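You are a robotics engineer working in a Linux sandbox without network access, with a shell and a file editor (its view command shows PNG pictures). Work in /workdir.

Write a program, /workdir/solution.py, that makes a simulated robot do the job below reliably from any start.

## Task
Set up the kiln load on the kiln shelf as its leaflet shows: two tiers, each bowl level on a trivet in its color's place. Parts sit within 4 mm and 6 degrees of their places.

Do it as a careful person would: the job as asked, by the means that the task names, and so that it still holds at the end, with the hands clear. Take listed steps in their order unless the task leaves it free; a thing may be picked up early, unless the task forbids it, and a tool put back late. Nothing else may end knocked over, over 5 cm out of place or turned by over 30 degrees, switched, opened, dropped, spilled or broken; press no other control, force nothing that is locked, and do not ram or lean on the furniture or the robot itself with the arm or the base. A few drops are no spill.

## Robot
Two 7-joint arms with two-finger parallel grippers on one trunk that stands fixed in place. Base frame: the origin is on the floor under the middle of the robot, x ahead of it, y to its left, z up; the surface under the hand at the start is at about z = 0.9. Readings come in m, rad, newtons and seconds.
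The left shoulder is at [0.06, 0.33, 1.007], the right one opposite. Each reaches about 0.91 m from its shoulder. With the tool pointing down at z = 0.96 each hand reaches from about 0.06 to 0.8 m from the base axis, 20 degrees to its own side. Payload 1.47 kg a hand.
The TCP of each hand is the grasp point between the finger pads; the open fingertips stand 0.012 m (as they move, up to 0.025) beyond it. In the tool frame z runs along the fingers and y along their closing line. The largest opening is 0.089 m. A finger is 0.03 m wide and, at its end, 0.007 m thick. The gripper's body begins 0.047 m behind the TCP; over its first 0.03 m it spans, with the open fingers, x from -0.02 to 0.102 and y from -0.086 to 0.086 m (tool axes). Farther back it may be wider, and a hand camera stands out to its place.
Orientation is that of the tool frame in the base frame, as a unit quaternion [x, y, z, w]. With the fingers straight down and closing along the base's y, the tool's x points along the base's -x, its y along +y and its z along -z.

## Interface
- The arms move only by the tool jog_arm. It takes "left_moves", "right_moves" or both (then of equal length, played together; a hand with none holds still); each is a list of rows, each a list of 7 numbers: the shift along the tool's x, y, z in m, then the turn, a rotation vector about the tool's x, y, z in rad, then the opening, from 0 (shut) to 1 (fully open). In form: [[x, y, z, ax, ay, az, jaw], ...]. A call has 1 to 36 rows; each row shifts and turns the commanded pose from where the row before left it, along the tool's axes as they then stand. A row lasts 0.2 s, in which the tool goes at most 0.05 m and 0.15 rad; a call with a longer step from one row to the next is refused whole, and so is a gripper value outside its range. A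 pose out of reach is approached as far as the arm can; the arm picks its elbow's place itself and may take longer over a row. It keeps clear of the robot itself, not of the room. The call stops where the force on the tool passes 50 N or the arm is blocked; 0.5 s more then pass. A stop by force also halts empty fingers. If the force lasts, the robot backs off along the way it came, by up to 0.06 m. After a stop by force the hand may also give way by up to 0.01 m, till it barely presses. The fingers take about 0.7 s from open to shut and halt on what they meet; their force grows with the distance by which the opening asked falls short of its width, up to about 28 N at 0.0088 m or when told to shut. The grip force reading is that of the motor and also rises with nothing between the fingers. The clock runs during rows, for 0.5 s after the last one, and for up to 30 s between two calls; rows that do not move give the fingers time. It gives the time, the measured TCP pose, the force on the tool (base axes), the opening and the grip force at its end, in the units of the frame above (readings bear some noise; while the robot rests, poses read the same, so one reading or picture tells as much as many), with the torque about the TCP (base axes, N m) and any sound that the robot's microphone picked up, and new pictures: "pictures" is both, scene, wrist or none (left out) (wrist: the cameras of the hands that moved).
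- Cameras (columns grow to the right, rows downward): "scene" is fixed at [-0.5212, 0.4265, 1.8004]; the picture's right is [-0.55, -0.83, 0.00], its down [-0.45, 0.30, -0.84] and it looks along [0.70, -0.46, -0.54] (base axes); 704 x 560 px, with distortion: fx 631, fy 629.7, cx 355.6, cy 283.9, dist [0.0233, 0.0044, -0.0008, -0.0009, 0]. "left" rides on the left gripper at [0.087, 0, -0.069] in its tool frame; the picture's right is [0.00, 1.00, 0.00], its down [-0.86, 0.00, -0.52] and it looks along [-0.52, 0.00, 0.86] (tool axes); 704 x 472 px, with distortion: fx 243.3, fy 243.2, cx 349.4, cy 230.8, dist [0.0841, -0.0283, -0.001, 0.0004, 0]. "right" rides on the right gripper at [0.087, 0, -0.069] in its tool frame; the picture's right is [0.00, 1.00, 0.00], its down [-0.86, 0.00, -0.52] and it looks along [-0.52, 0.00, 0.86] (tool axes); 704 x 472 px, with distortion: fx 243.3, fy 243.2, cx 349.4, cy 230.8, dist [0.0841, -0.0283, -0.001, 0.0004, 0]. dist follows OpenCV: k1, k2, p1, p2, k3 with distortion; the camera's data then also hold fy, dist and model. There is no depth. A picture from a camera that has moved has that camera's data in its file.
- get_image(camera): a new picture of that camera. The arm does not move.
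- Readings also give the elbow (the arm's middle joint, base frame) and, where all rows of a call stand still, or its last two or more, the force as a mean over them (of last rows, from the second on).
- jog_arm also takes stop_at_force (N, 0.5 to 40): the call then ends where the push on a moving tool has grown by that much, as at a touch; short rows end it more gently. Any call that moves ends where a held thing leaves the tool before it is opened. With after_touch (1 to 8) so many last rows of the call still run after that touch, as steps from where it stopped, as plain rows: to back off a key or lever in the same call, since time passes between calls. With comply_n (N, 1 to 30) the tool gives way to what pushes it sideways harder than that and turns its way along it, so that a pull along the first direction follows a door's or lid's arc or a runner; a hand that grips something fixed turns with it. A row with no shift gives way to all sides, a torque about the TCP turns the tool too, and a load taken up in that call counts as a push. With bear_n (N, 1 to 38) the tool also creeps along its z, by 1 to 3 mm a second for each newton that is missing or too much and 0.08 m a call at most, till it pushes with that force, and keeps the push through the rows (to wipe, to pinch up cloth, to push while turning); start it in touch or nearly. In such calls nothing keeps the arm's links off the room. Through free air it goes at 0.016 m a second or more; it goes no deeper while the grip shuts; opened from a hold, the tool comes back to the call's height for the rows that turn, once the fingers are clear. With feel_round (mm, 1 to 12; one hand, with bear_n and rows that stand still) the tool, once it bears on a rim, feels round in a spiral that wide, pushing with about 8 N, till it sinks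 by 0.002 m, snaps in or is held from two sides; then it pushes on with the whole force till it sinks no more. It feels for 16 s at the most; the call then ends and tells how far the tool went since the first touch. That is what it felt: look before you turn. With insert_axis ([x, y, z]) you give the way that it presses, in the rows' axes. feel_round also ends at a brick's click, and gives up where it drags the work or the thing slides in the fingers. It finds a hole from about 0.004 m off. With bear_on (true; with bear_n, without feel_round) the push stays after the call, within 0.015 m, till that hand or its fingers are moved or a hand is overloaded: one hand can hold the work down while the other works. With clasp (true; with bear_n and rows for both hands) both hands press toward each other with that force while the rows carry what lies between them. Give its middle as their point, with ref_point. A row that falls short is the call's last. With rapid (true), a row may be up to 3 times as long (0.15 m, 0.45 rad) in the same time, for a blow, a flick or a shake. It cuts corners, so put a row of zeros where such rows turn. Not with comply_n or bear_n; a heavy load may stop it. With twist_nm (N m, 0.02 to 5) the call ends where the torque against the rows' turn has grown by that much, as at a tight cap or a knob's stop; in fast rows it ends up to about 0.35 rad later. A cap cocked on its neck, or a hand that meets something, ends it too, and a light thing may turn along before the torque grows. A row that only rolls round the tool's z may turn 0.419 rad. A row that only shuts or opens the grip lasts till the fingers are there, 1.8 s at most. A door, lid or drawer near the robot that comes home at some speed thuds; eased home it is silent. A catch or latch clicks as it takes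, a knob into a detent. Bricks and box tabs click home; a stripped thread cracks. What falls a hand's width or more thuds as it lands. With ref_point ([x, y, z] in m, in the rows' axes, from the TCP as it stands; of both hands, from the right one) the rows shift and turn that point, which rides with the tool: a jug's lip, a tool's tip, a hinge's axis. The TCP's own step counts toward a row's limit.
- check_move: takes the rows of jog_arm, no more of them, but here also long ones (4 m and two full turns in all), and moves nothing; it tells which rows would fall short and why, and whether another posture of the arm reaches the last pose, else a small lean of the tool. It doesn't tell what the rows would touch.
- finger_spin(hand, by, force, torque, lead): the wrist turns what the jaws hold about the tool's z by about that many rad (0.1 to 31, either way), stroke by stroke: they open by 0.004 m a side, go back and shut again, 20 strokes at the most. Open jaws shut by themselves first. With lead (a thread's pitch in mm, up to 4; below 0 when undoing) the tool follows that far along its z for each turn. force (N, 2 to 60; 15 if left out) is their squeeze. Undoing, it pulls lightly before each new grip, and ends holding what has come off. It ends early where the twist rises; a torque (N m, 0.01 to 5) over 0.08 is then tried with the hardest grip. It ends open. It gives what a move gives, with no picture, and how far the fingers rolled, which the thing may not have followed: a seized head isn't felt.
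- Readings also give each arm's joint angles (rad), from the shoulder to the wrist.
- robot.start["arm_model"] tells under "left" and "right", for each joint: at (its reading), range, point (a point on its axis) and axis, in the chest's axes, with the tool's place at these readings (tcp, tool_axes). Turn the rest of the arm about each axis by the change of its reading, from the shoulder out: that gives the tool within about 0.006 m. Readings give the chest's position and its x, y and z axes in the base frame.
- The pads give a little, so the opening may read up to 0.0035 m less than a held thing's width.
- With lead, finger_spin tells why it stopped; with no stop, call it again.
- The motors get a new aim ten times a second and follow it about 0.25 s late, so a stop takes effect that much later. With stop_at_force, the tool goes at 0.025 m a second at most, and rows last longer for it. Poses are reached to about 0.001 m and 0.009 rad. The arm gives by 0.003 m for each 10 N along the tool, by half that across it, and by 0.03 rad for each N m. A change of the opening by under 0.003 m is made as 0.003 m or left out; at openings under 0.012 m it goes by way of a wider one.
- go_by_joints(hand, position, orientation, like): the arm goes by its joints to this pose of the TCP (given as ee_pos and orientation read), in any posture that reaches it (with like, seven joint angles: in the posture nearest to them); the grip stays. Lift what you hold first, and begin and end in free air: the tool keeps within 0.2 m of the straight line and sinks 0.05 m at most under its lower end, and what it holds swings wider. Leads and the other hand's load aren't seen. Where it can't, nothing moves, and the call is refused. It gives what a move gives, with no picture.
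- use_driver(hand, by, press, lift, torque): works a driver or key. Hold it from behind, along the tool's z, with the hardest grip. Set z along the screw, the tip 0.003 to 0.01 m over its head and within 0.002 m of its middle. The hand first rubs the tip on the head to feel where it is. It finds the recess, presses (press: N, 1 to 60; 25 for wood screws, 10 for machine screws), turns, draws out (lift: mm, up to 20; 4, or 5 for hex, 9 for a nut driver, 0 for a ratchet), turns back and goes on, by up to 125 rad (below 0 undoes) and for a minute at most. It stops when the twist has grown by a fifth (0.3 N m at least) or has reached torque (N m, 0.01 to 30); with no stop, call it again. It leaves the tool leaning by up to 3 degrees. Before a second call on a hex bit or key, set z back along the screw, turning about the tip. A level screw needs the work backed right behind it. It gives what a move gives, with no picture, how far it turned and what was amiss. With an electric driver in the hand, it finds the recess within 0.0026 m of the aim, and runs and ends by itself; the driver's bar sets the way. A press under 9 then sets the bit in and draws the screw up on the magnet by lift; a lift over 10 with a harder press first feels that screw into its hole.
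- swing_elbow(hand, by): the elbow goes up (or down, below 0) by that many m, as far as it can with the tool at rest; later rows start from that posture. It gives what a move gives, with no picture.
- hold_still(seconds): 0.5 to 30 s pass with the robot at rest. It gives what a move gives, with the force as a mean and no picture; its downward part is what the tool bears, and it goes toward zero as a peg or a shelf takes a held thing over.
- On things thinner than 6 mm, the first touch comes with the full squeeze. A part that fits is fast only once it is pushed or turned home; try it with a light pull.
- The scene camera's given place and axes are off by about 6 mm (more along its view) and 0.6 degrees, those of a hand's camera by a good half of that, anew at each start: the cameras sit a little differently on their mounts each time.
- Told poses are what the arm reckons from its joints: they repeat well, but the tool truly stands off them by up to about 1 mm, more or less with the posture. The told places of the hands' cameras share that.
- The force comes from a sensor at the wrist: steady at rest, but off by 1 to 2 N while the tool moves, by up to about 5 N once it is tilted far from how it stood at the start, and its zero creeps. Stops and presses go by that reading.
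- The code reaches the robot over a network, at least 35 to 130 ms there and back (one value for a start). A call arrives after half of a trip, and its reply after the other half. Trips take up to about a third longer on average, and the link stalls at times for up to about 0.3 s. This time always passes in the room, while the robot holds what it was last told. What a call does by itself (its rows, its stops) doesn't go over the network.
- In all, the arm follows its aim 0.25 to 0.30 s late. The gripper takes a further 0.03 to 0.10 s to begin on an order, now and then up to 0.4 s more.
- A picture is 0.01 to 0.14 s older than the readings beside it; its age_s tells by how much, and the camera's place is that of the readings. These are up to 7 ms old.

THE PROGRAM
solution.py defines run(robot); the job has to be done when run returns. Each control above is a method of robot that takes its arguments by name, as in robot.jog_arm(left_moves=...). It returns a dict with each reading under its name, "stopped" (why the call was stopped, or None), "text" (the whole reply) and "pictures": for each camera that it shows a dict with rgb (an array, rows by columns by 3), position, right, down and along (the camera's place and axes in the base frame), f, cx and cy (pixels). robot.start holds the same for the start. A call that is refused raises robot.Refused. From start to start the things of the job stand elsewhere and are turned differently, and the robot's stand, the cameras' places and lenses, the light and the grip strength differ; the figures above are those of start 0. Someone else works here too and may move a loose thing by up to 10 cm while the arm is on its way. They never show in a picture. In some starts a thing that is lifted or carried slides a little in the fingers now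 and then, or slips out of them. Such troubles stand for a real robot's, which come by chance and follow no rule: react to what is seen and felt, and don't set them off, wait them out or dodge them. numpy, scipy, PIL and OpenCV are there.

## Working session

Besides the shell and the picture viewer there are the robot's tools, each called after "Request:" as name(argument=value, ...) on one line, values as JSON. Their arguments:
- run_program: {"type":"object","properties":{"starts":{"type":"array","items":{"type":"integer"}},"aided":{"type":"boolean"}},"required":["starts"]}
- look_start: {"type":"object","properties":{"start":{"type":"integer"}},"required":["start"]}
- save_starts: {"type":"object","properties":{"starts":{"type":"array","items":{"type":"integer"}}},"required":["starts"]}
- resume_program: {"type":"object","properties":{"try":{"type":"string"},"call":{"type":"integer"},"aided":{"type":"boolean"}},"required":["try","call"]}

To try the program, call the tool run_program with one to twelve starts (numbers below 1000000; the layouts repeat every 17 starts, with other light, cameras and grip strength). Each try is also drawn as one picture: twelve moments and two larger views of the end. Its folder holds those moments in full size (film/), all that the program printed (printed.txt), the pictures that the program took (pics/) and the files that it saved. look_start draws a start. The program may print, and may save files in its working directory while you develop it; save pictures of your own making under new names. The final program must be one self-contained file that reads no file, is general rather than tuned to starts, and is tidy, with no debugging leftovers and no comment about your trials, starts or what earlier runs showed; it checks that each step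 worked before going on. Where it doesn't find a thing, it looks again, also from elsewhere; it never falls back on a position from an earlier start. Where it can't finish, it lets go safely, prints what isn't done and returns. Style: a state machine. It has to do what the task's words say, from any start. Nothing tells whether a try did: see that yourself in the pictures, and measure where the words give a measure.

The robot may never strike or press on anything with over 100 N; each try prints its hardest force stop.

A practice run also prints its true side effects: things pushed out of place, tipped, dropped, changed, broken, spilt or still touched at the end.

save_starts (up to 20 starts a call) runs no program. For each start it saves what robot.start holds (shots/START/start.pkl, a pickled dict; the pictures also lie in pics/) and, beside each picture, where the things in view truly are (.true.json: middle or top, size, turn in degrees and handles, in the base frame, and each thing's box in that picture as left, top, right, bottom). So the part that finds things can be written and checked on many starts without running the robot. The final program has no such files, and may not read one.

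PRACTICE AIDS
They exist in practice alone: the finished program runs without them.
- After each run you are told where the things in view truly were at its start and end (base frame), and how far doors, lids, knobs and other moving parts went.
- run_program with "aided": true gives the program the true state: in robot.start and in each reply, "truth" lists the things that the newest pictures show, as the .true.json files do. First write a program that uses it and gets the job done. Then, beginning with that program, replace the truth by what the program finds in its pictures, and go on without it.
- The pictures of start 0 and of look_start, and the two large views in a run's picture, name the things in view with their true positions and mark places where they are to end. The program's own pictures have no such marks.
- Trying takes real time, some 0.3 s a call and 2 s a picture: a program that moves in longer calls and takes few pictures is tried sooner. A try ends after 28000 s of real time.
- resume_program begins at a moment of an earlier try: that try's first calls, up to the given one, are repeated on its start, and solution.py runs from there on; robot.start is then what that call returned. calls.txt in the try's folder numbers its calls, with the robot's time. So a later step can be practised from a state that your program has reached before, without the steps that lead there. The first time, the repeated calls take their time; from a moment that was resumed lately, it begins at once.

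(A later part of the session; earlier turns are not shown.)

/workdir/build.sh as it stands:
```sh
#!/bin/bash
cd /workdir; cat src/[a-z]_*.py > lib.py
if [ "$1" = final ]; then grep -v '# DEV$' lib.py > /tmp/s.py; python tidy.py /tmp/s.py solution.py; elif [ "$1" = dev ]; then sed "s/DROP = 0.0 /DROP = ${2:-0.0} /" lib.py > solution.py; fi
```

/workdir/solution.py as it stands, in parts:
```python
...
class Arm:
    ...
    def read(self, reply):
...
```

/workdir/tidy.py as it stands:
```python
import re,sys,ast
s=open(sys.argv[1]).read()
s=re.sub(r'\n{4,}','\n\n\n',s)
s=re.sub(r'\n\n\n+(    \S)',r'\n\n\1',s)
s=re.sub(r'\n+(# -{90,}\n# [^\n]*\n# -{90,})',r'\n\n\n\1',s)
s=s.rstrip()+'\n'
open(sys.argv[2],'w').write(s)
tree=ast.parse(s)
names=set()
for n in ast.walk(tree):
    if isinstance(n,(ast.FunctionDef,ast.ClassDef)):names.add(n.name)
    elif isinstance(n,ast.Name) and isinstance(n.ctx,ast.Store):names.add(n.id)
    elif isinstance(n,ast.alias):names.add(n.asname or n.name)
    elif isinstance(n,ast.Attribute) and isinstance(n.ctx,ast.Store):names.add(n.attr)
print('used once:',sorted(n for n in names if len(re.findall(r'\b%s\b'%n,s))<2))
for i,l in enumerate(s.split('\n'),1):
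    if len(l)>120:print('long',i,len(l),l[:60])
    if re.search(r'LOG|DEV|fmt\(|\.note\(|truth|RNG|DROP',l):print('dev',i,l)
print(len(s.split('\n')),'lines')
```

```bash
cd /workdir && ls && for d in runs/025_start*; do echo $d; ls $d | tr '\n' ' '; echo; awk '{print $9}' $d/elbow.txt | sort -n | head -1; grep -c swing_elbow $d/calls.txt; done; grep -n -B6 -A10 "out of reach" runs/025_start14/log.txt | head -60
```

```text
an.py
base.py
bc.pkl
bowls.pkl
build.sh
cal.pkl
cal8.npy
camu.py
dev.py
dev0.py
ds.pkl
e1.py
e2.py
e3.py
ed.py
elbow.txt
ex.py
f1.txt
f2.txt
fake.py
final_candidate.py
final_try.py
lay.py
leaf.pkl
leaf.png
lib.py
log.txt
mkds.py
mont.py
pics
runs
shots
solution.py
src
src_v1
st.py
st2.py
start0
t1.py
t10.py
t11.py
t12.py
t13.py
t14.py
t15.py
t16.py
t17.py
t18.py
t19.py
t2.py
t20.py
t21.py
t22.py
t23.py
t24.py
t25.py
t26.py
t27.py
t28.py
t29.py
t3.py
t30.py
t31.py
t32.py
t33.py
t34.py
t35.py
t36.py
t37.py
t38.py
t39.py
t4.py
t40.py
t41.py
t42.py
t43.py
t44.py
t45.py
t46.py
t5.py
t6.py
t7.py
t8.py
t9.py
tidy.py
tru.py
v.png
v0.png
v1.png
v2.png
ver.py
ver2.py
ver3.py
worlds.pkl
runs/025_start0
calls.txt elbow.txt film film.png log.txt pics printed.txt solution.py 
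1.174
9
runs/025_start14
calls.txt elbow.txt film film.png log.txt pics printed.txt solution.py 
1.1992
11
runs/025_start23808
calls.txt elbow.txt film film.png log.txt pics printed.txt solution.py 
1.2019
6
runs/025_start3
calls.txt elbow.txt film film.png log.txt pics printed.txt solution.py 
1.204
10
runs/025_start6
calls.txt elbow.txt film film.png log.txt pics printed.txt solution.py 
1.185
10
runs/025_start7
calls.txt elbow.txt film film.png log.txt pics printed.txt solution.py 
1.186
3
237-     hyp trivet 0.52 [ 0.39  -0.001  0.913] tilt 90 True
238-     free trivet [0.75 0.75] [0.4 0.1 0.1|0.1 -0.1 -0.0]
239-   found trivet  0.75 [0.318 0.024 0.913] tilt 90 from [0.391 0.07  0.91 ]
240-  641 ASIDE trivet [ 0.29 -0.07] tilt 90>0 left cost 13.7 [0.31  0.018] pitch 0.52 -1.05
241-  654   hover 0.66 [0.0 -0.3 -0.3|-0.7 -0.0 0.0] T[[0.417, -0.048, 0.921], 0]
242-  659   shut 1.5 0.62 [0.4 0.5 -1.2|0.8 0.1 -0.1] T[[0.417, -0.048, 0.921], 0]
243:  663 STOP carry: out of reach
244-  663   recover [ 0.254 -0.083  0.975] 0.0015
245-  667   held 1.5 0.63 [-1.0 -0.0 -0.0|0.0 0.0 0.0] T[[0.417, -0.048, 0.921], 0]
246-  675   touch [-1.2 0.5 -0.0|-0.1 -0.0 -0.3] [0.5, 0.2, 0.1] T[[0.417, -0.048, 0.921], 0]
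247-  693 INSPECT [0.318 0.024 0.913] left 4
248-     free trivet [0.73 0.74] [0.3 0.0 0.0|-0.2 -0.0 0.2]
249-   review trivet  0.73 [0.1 -0.2 1.2|-0.8 0.0 0.0]  
250-     free trivet [0.9 0.9] [0.0 -0.1 0.5|0.1 0.1 -0.4]
251-   review trivet  0.90 [-0.1 -0.3 0.1|-0.0 -0.0 0.4] off [0.6 0.3 0.1|-0.0 0.0 -119.4] 
252-   check: left hand would fall short: row 36 (row 36: the arm would meet the other arm; short by 0.046 m and 0.017 rad; another posture of the arm reaches the last pose)
253-   check: left hand would fall short: row 34 (row 34: the arm would meet the other arm; short by 0.007 m and 0.07 rad; another posture of the arm reaches the last pose)
```

```bash
cd /workdir && sed -n 225,290p runs/025_start14/log.txt | cut -c1-220; grep -n "66[0-4]\." runs/025_start14/calls.txt | cut -c1-300 | head
```

```text
   review trivet  0.90 [0.1 0.3 -0.0|-0.0 -0.0 0.1] off [0.8 0.1 -0.0|-0.0 0.0 -119.8] 
     free trivet [0.9  0.86] [0.1 0.3 0.1|0.6 -0.5 0.3]
     free trivet [0.9 0.9] [-0.0 -0.1 -0.1|0.0 0.3 -0.1]
     hyp trivet 0.90 [ 0.491 -0.082  0.976] tilt 0 False
     hyp trivet 0.90 [ 0.419 -0.039  0.976] tilt 0 False
     hyp trivet 0.75 [0.318 0.024 0.913] tilt 90 True
     hyp trivet 0.52 [ 0.472 -0.107  0.913] tilt 90 False
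     hyp trivet 0.55 [ 0.416 -0.076  0.912] tilt 90 True
     hyp trivet 0.75 [0.318 0.024 0.913] tilt 90 True
     hyp trivet 0.57 [ 0.499 -0.141  0.913] tilt 90 True
     hyp trivet 0.55 [ 0.416 -0.076  0.912] tilt 90 True
     hyp trivet 0.60 [0.323 0.028 0.912] tilt 90 True
     hyp trivet 0.52 [ 0.39  -0.001  0.913] tilt 90 True
     free trivet [0.75 0.75] [0.4 0.1 0.1|0.1 -0.1 -0.0]
   found trivet  0.75 [0.318 0.024 0.913] tilt 90 from [0.391 0.07  0.91 ]
  641 ASIDE trivet [ 0.29 -0.07] tilt 90>0 left cost 13.7 [0.31  0.018] pitch 0.52 -1.05
  654   hover 0.66 [0.0 -0.3 -0.3|-0.7 -0.0 0.0] T[[0.417, -0.048, 0.921], 0]
  659   shut 1.5 0.62 [0.4 0.5 -1.2|0.8 0.1 -0.1] T[[0.417, -0.048, 0.921], 0]
  663 STOP carry: out of reach
  663   recover [ 0.254 -0.083  0.975] 0.0015
  667   held 1.5 0.63 [-1.0 -0.0 -0.0|0.0 0.0 0.0] T[[0.417, -0.048, 0.921], 0]
  675   touch [-1.2 0.5 -0.0|-0.1 -0.0 -0.3] [0.5, 0.2, 0.1] T[[0.417, -0.048, 0.921], 0]
  693 INSPECT [0.318 0.024 0.913] left 4
     free trivet [0.73 0.74] [0.3 0.0 0.0|-0.2 -0.0 0.2]
   review trivet  0.73 [0.1 -0.2 1.2|-0.8 0.0 0.0]  
     free trivet [0.9 0.9] [0.0 -0.1 0.5|0.1 0.1 -0.4]
   review trivet  0.90 [-0.1 -0.3 0.1|-0.0 -0.0 0.4] off [0.6 0.3 0.1|-0.0 0.0 -119.4] 
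   check: left hand would fall short: row 36 (row 36: the arm would meet the other arm; short by 0.046 m and 0.017 rad; another posture of the arm reaches the last pose)
   check: left hand would fall short: row 34 (row 34: the arm would meet the other arm; short by 0.007 m and 0.07 rad; another posture of the arm reaches the last pose)
   check: right hand would fall short: row 35, 36 (row 35: joint 4 at its end (1 is at the shoulder); short by 0.006 m and 0.052 rad; another posture of the arm reaches the last pose)
   check: left hand would fall short: row 33 (row 33: the arm would meet the other arm; short by 0.006 m and 0.052 rad; no clear posture reaches the last pose from here; it does with the tool turned by [-0.035, -0.209, -
   check: right hand would fall short: row 35, 36 (row 35: joint 4 at its end (1 is at the shoulder); short by 0.005 m and 0.052 rad; another posture of the arm reaches the last pose)
  699 ASIDE trivet [0.38 0.08] tilt 90>90 right cost 4.5 [0.311 0.019] pitch -0.17 -0.17
  716   hover 0.68 [0.0 0.3 -0.4|0.0 0.0 0.0] T[[0.417, -0.048, 0.921], 0]
  720   shut 1.5 0.57 [0.4 -0.0 -0.2|-0.6 -0.2 -0.2] T[[0.417, -0.048, 0.921], 0]
  723   held 1.5 0.73 [0.0 -0.0 0.0|0.0 0.0 0.0] T[[0.425, -0.039, 0.975], 0]
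  730   touch [0.3 -1.1 0.6|0.3 0.0 0.1] [-0.3, 0.5, 0.6] T[[0.417, -0.048, 0.921], 0]
  750 INSPECT [0.391 0.076 0.913] right 4
     free trivet [0.81 0.79] [1.6 -0.3 0.1|-0.2 0.4 0.2]
   review trivet  0.81 [0.1 -1.3 1.3|1.3 0.0 0.0]  
     free trivet [0.89 0.9 ] [-0.1 -0.1 0.2|-0.0 0.0 -0.1]
   review trivet  0.89 [-0.0 0.1 0.0|0.0 0.0 -0.4] off [0.7 0.3 0.1|0.0 0.0 -119.9] 
  756 ASIDE trivet [0.39 0.08] tilt 90>0 left cost 9.4 [0.382 0.077] pitch 0.70 -0.87
  762   hover 0.72 [0.0 0.2 -1.2|-0.6 -0.0 -0.0] T[[0.417, -0.048, 0.921], 0]
  766   shut 1.5 0.71 [-0.2 -0.3 -0.6|-0.8 -0.0 -0.1] T[[0.417, -0.048, 0.921], 0]
  772   held 1.5 0.75 [-0.0 0.0 -2.0|0.0 0.0 0.0] T[[0.425, -0.039, 0.975], 0]
  780   touch [-0.9 0.2 -2.8|0.0 0.3 0.3] [0.7, -0.4, 0.1] T[[0.417, -0.048, 0.921], 0]
  799 INSPECT [0.391 0.076 0.91 ] left 4
     free trivet [0.86 0.85] [-0.0 -0.2 0.7|0.1 -0.9 -0.4]
   review trivet  0.86 [-0.7 -0.1 0.0|-0.0 -0.0 0.6]  
     free trivet [0.9 0.9] [0.0 0.0 -0.1|-0.2 0.2 0.1]
   review trivet  0.90 [-0.3 0.1 -0.0|-0.0 0.0 -0.1] off [1.0 0.5 0.1|0.0 0.0 -120.0] 
  799 trivet for the white bowl left cost 0.2 [0.391 0.076] pitch 0.00 0.00
  806   hover 0.87 [0.5 0.4 0.0|-0.0 0.0 -0.1] T[[0.417, -0.048, 0.921], 0]
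  811   shut 1.5 0.79 [-0.2 0.4 0.2|0.2 -0.0 0.3] T[[0.417, -0.048, 0.921], 0]
  814   held 1.5 0.72 [-0.0 -0.0 0.0|0.0 0.0 0.0] T[[0.406, -0.119, 0.921], 0]
  814   base deck 0.65 [-0.5 -0.1 -0.0|0.0 -0.0 0.0] T<0.1 -0.2 0.0|0.2 t0>
  821   touch [-0.2 -0.4 -0.3|-0.2 0.0 0.0] [0.2, 0.2, 0.1] T[[0.406, -0.119, 0.921], 0]
  824   base deck 0.66 [0.2 0.0 -0.0|0.0 -0.0 -0.0] T<-0.1 -0.2 0.0|0.3 t0>
  824   check 0.81 [-0.2 -0.3 -0.0|0.0 -0.0 0.1] T[[0.406, -0.119, 0.921], 0]
  832 orange bowl right cost 0.7 [ 0.489 -0.442] pitch 0.00 0.00
  836   hover 0.82 [1.2 0.1 0.0|-0.0 -0.0 -0.0] T<-0.9 0.2 -0.0|123.0 t0>
  841   shut 43.7 0.68 [0.8 0.0 0.6|-0.0 -0.0 0.2] T<-1.4 -0.1 -0.0|123.0 t0>
  846   held 43.7 0.71 [0.0 -0.0 -2.0|0.0 0.0 0.0] T<-1.6 0.7 1.7|122.5 t0>
  846   base deck 0.73 [0.9 0.2 -0.0|0.0 0.0 -0.1] T<-1.0 -0.4 0.0|0.3 t0>
  853   touch [0.1 0.1 -2.5|0.1 0.3 0.2] [-0.3, 0.4, 0.4] T<-2.0 -0.1 -0.7|123.3 t0>
438:438 663.1 s jog_arm
```

```bash
cd /workdir && ./build.sh final && wc -l solution.py && python -c "import ast;ast.parse(open('solution.py').read())" && grep -n -i -E "truth|open\(|pickle|debug|dev|trial|start [0-9]" solution.py | head -20; cp solution.py final_candidate2.py
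```

```text
used once: ['carry', 'check', 'choose', 'finish', 'recover', 'set_down', 'survey']
1971 lines
1970 solution.py
```

Request:
run_program(starts=[35715,37416,39100,40801,42502,44203])

```text
start 35715: the simulator could not run this start; take another

start 37416: the program ran to its end; ended at 726 s after 447 calls; force stops 0; side effects: none; picture: runs/026_start37416/film.png
truly, at the start (base frame, m): kiln shelf middle [0.463, -0.004, 0.907], turned 3.0 degrees; kiln post middle [0.619, 0.22, 0.927], turned 169.0 degrees; kiln post middle [0.74, 0.199, 0.927], turned 68.0 degrees; kiln post middle [0.713, 0.148, 0.927], turned 179.0 degrees; kiln post middle [0.536, 0.129, 0.927], turned -139.0 degrees; steel deck middle [0.637, -0.205, 0.92], turned -87.0 degrees; wing trivet middle [0.461, 0.138, 0.91], turned 178.0 degrees; red enamel bowl middle [0.723, -0.438, 0.91], turned -114.0 degrees; wing trivet middle [0.686, 0.082, 0.91], turned -17.0 degrees; yellow enamel bowl middle [0.775, -0.2, 0.91], turned 88.0 degrees; wing trivet middle [0.655, 0.156, 0.91], turned -13.0 degrees; green enamel bowl middle [0.581, -0.366, 0.91], turned 40.0 degrees; wing trivet middle [0.647, -0.001, 0.91], turned 13.0 degrees; blue enamel bowl middle [0.796, -0.472, 0.91], turned -102.0 degrees; wing trivet middle [0.438, 0.263, 0.91], turned -40.0 degrees; orange enamel bowl middle [0.655, -0.377, 0.91], turned -90.0 degrees
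truly, at the end (base frame, m): kiln shelf middle [0.463, -0.004, 0.907], turned 3.0 degrees; kiln post middle [0.532, 0.072, 0.936], turned 142.0 degrees; kiln post middle [0.539, -0.073, 0.936], turned 40.0 degrees; kiln post middle [0.395, -0.079, 0.936], turned 106.0 degrees; kiln post middle [0.388, 0.064, 0.936], turned -121.0 degrees; steel deck middle [0.463, -0.003, 0.975], turned 3.0 degrees; wing trivet middle [0.505, -0.018, 0.975], turned 3.0 degrees; wing trivet middle [0.461, 0.051, 0.975], turned 2.0 degrees; wing trivet middle [0.432, -0.033, 0.921], turned 3.0 degrees; green enamel bowl middle [0.432, -0.039, 0.929], turned 88.0 degrees; wing trivet middle [0.497, -0.031, 0.921], turned 3.0 degrees; blue enamel bowl middle [0.497, -0.036, 0.929], turned -174.0 degrees; orange enamel bowl middle [0.46, 0.045, 0.983], turned -43.0 degrees; wing trivet middle [0.428, -0.032, 0.975], turned -116.0 degrees; purple enamel bowl middle [0.424, -0.029, 0.983], turned 78.0 degrees; white enamel bowl middle [0.505, -0.024, 0.983], turned 47.0 degrees
The kiln load is set up.

start 39100: the program ran to its end; ended at 661 s after 439 calls; force stops 0; side effects: none; picture: runs/026_start39100/film.png
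truly, at the start (base frame, m): kiln shelf middle [0.437, -0.004, 0.907], turned -82.0 degrees; kiln post middle [0.489, 0.204, 0.927], turned -161.0 degrees; kiln post middle [0.588, 0.08, 0.927], turned 141.0 degrees; kiln post middle [0.414, 0.172, 0.927], turned -120.0 degrees; kiln post middle [0.621, -0.261, 0.927], turned -113.0 degrees; steel deck middle [0.485, -0.217, 0.92], turned -92.0 degrees; wing trivet middle [0.258, 0.157, 0.91], turned 169.0 degrees; red enamel bowl middle [0.581, -0.422, 0.91], turned -158.0 degrees; wing trivet middle [0.269, 0.037, 0.91], turned 125.0 degrees; yellow enamel bowl middle [0.64, -0.202, 0.91], turned -71.0 degrees; wing trivet middle [0.569, 0.17, 0.91], turned -127.0 degrees; green enamel bowl middle [0.276, -0.057, 0.91], turned 48.0 degrees; wing trivet middle [0.569, 0.338, 0.91], turned -45.0 degrees; blue enamel bowl middle [0.647, -0.333, 0.91], turned -98.0 degrees; wing trivet middle [0.439, 0.437, 0.91], turned 26.0 degrees; orange enamel bowl middle [0.46, -0.409, 0.91], turned 145.0 degrees
truly, at the end (base frame, m): kiln shelf middle [0.437, -0.004, 0.907], turned -82.0 degrees; kiln post middle [0.355, 0.056, 0.936], turned 133.0 degrees; kiln post middle [0.498, 0.078, 0.936], turned -75.0 degrees; steel deck middle [0.437, -0.004, 0.975], turned -82.0 degrees; wing trivet middle [0.405, 0.028, 0.975], turned 158.0 degrees; wing trivet middle [0.426, -0.047, 0.975], turned -81.0 degrees; orange enamel bowl middle [0.484, 0.003, 0.983], turned -147.0 degrees; purple enamel bowl middle [0.407, 0.034, 0.983], turned -68.0 degrees; wing trivet middle [0.483, -0.002, 0.975], turned 159.0 degrees; white enamel bowl middle [0.419, -0.049, 0.983], turned -44.0 degrees; settling jar lid middle [0.424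, 0.292, 1.02], turned -79.0 degrees; firebrick scrap middle [0.52, -0.542, 0.902], turned -70.0 degrees; trivet middle [0.377, -0.79, 0.959], turned -90.0 degrees; firing rack middle [0.37, -0.79, 0.942], turned -90.0 degrees; firing fork middle [0.32, -0.385, 0.911], turned -86.0 degrees; firebrick middle [0.37, -0.79, 0.916], turned -90.0 degrees
The kiln load is set up.

start 40801: the program ran to its end; ended at 623 s after 423 calls; force stops 0; side effects: none; picture: runs/026_start40801/film.png
truly, at the start (base frame, m): kiln shelf middle [0.543, -0.105, 0.907], turned -93.0 degrees; kiln post middle [0.679, -0.195, 0.927], turned -174.0 degrees; kiln post middle [0.406, -0.089, 0.927], turned 162.0 degrees; kiln post middle [0.423, 0.055, 0.927], turned -105.0 degrees; kiln post middle [0.569, 0.062, 0.927], turned -112.0 degrees; steel deck middle [0.638, -0.325, 0.92], turned -92.0 degrees; wing trivet middle [0.489, 0.033, 0.91], turned -122.0 degrees; red enamel bowl middle [0.656, -0.571, 0.91], turned 109.0 degrees; wing trivet middle [0.723, 0.185, 0.91], turned 32.0 degrees; yellow enamel bowl middle [0.713, -0.089, 0.91], turned 125.0 degrees; wing trivet middle [0.682, -0.003, 0.91], turned -110.0 degrees; green enamel bowl middle [0.645, -0.49, 0.91], turned 94.0 degrees; wing trivet middle [0.625, 0.084, 0.91], turned -164.0 degrees; blue enamel bowl middle [0.778, -0.33, 0.91], turned -58.0 degrees; wing trivet middle [0.421, 0.165, 0.91], turned 140.0 degrees; orange enamel bowl middle [0.798, -0.487, 0.91], turned -17.0 degrees
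truly, at the end (base frame, m): kiln shelf middle [0.543, -0.105, 0.907], turned -93.0 degrees; kiln post middle [0.475, -0.03, 0.936], turned -147.0 degrees; kiln post middle [0.612, -0.181, 0.936], turned -137.0 degrees; kiln post middle [0.468, -0.175, 0.936], turned -129.0 degrees; steel deck middle [0.544, -0.105, 0.975], turned -93.0 degrees; wing trivet middle [0.589, -0.103, 0.975], turned 28.0 degrees; yellow enamel bowl middle [0.575, -0.14, 0.929], turned 33.0 degrees; wing trivet middle [0.528, -0.063, 0.975], turned -92.0 degrees; wing trivet middle [0.514, -0.151, 0.975], turned 147.0 degrees; blue enamel bowl middle [0.508, -0.137, 0.929], turned 29.0 degrees; wing trivet middle [0.572, -0.144, 0.921], turned 148.0 degrees; orange enamel bowl middle [0.592, -0.107, 0.983], turned 26.0 degrees; purple enamel bowl middle [0.522, -0.061, 0.983], turned -125.0 degrees; white enamel bowl middle [0.519, -0.145, 0.983], turned -141.0 degrees; firing fork middle [0.47, -0.485, 0.911], turned -86.0 degrees; settling jar lid middle [0.57, 0.2, 1.02], turned -90.0 degrees
The kiln load is set up.

start 42502: the program ran to its end; ended at 790 s after 392 calls; force stops 0; side effects: none; picture: runs/026_start42502/film.png
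truly, at the start (base frame, m): kiln shelf middle [0.514, -0.19, 0.907], turned -96.0 degrees; kiln post middle [0.432, 0.048, 0.927], turned 140.0 degrees; kiln post middle [0.391, -0.035, 0.927], turned 3.0 degrees; kiln post middle [0.66, -0.074, 0.927], turned -69.0 degrees; kiln post middle [0.379, -0.315, 0.927], turned 125.0 degrees; steel deck middle [0.58, -0.393, 0.92], turned -89.0 degrees; wing trivet middle [0.372, -0.184, 0.91], turned -19.0 degrees; red enamel bowl middle [0.575, -0.636, 0.91], turned -101.0 degrees; wing trivet middle [0.659, -0.143, 0.91], turned -69.0 degrees; yellow enamel bowl middle [0.745, -0.402, 0.91], turned -78.0 degrees; wing trivet middle [0.38, 0.225, 0.91], turned -77.0 degrees; green enamel bowl middle [0.521, -0.528, 0.91], turned 167.0 degrees; wing trivet middle [0.54, -0.029, 0.91], turned -58.0 degrees; blue enamel bowl middle [0.685, -0.621, 0.91], turned -64.0 degrees; wing trivet middle [0.452, -0.008, 0.91], turned 100.0 degrees; orange enamel bowl middle [0.714, -0.488, 0.91], turned -65.0 degrees
truly, at the end (base frame, m): kiln shelf middle [0.514, -0.19, 0.907], turned -96.0 degrees; kiln post middle [0.432, 0.047, 0.927], turned 139.0 degrees; kiln post middle [0.391, -0.035, 0.927], turned 3.0 degrees; kiln post middle [0.66, -0.074, 0.927], turned -69.0 degrees; kiln post middle [0.379, -0.315, 0.927], turned 125.0 degrees; steel deck middle [0.58, -0.393, 0.92], turned -89.0 degrees; wing trivet middle [0.372, -0.184, 0.91], turned -19.0 degrees; red enamel bowl middle [0.575, -0.636, 0.91], turned -101.0 degrees; wing trivet middle [0.557, -0.161, 0.921], turned -96.0 degrees; yellow enamel bowl middle [0.745, -0.402, 0.91], turned -78.0 degrees; wing trivet middle [0.433, 0.068, 0.91], turned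 -107.0 degrees; green enamel bowl middle [0.521, -0.528, 0.91], turned 167.0 degrees; wing trivet middle [0.54, -0.029, 0.91], turned -58.0 degrees; blue enamel bowl middle [0.685, -0.621, 0.91], turned -64.0 degrees; wing trivet middle [0.452, -0.008, 0.91], turned 100.0 degrees; orange enamel bowl middle [0.714, -0.488, 0.91], turned -65.0 degrees
Trouble in CARRY: stopped in row 16 (right hand): the held thing left the tool
A thing that the job needs is not to be found.
Not done: trivet for the yellow bowl, trivet for the green bowl, trivet for the blue bowl, red bowl, yellow bowl, green bowl, blue bowl, back left post, back right post, front left post, front right post, deck, trivet for the orange bowl, trivet for the purple bowl, trivet for the white bowl, orange bowl, purple bowl, white bowl

start 44203: the program ran to its end; ended at 613 s after 399 calls; force stops 0; side effects: none; picture: runs/026_start44203/film.png
truly, at the start (base frame, m): kiln shelf middle [0.415, -0.195, 0.907], turned -90.0 degrees; kiln post middle [0.438, -0.061, 0.927], turned 88.0 degrees; kiln post middle [0.338, 0.018, 0.927], turned 56.0 degrees; kiln post middle [0.565, -0.16, 0.927], turned -28.0 degrees; kiln post middle [0.556, -0.051, 0.927], turned 135.0 degrees; steel deck middle [0.511, -0.405, 0.92], turned -92.0 degrees; wing trivet middle [0.256, -0.141, 0.91], turned -176.0 degrees; red enamel bowl middle [0.645, -0.534, 0.91], turned -93.0 degrees; wing trivet middle [0.269, -0.046, 0.91], turned -103.0 degrees; yellow enamel bowl middle [0.566, -0.567, 0.91], turned 90.0 degrees; wing trivet middle [0.269, -0.26, 0.91], turned 117.0 degrees; green enamel bowl middle [0.434, -0.745, 0.91], turned -45.0 degrees; wing trivet middle [0.304, 0.127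, 0.91], turned -20.0 degrees; blue enamel bowl middle [0.6, -0.689, 0.91], turned 137.0 degrees; wing trivet middle [0.275, 0.034, 0.91], turned -149.0 degrees; orange enamel bowl middle [0.416, -0.538, 0.91], turned 14.0 degrees
truly, at the end (base frame, m): kiln shelf middle [0.415, -0.195, 0.907], turned -90.0 degrees; kiln post middle [0.487, -0.266, 0.936], turned 51.0 degrees; kiln post middle [0.343, -0.267, 0.936], turned 10.0 degrees; kiln post middle [0.344, -0.123, 0.936], turned -13.0 degrees; steel deck middle [0.416, -0.195, 0.975], turned -90.0 degrees; wing trivet middle [0.445, -0.168, 0.921], turned 150.0 degrees; red enamel bowl middle [0.448, -0.162, 0.929], turned -18.0 degrees; wing trivet middle [0.388, -0.162, 0.921], turned -90.0 degrees; yellow enamel bowl middle [0.449, -0.228, 0.929], turned 119.0 degrees; wing trivet middle [0.445, -0.232, 0.921], turned 150.0 degrees; green enamel bowl middle [0.383, -0.161, 0.929], turned 31.0 degrees; wing trivet middle [0.399, -0.236, 0.975], turned -90.0 degrees; blue enamel bowl middle [0.383, -0.228, 0.929], turned -163.0 degrees; wing trivet middle [0.462, -0.2, 0.975], turned 150.0 degrees; orange enamel bowl middle [0.465, -0.196, 0.983], turned 89.0 degrees; wing trivet middle [0.389, -0.159, 0.975], turned 150.0 degrees
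The kiln load is set up.
```

```bash
cd /workdir && cmp solution.py final_candidate2.py; cat runs/026_start42502/printed.txt; ls runs/026_start42502 runs/026_start42502/pics | head -30; ls runs/026_start42502/pics | wc -l; wc -l src/*
```

```text
Trouble in CARRY: stopped in row 16 (right hand): the held thing left the tool
A thing that the job needs is not to be found.
Not done: trivet for the yellow bowl, trivet for the green bowl, trivet for the blue bowl, red bowl, yellow bowl, green bowl, blue bowl, back left post, back right post, front left post, front right post, deck, trivet for the orange bowl, trivet for the purple bowl, trivet for the white bowl, orange bowl, purple bowl, white bowl
runs/026_start42502:
calls.txt
film
film.png
pics
printed.txt
solution.py

runs/026_start42502/pics:
000_left.json
000_left.png
000_right.json
000_right.png
000_scene.json
000_scene.png
006_left.json
006_left.png
010_left.json
010_left.png
013_left.json
013_left.png
017_left.json
017_left.png
021_left.json
021_left.png
025_left.json
025_left.png
028_left.json
028_left.png
032_left.json
242
   94 src/a_head.py
  236 src/b_shapes.py
  486 src/c_see.py
  122 src/d_world.py
  153 src/e_arm.py
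  233 src/f_plan.py
  696 src/g_job.py
 2020 total
```

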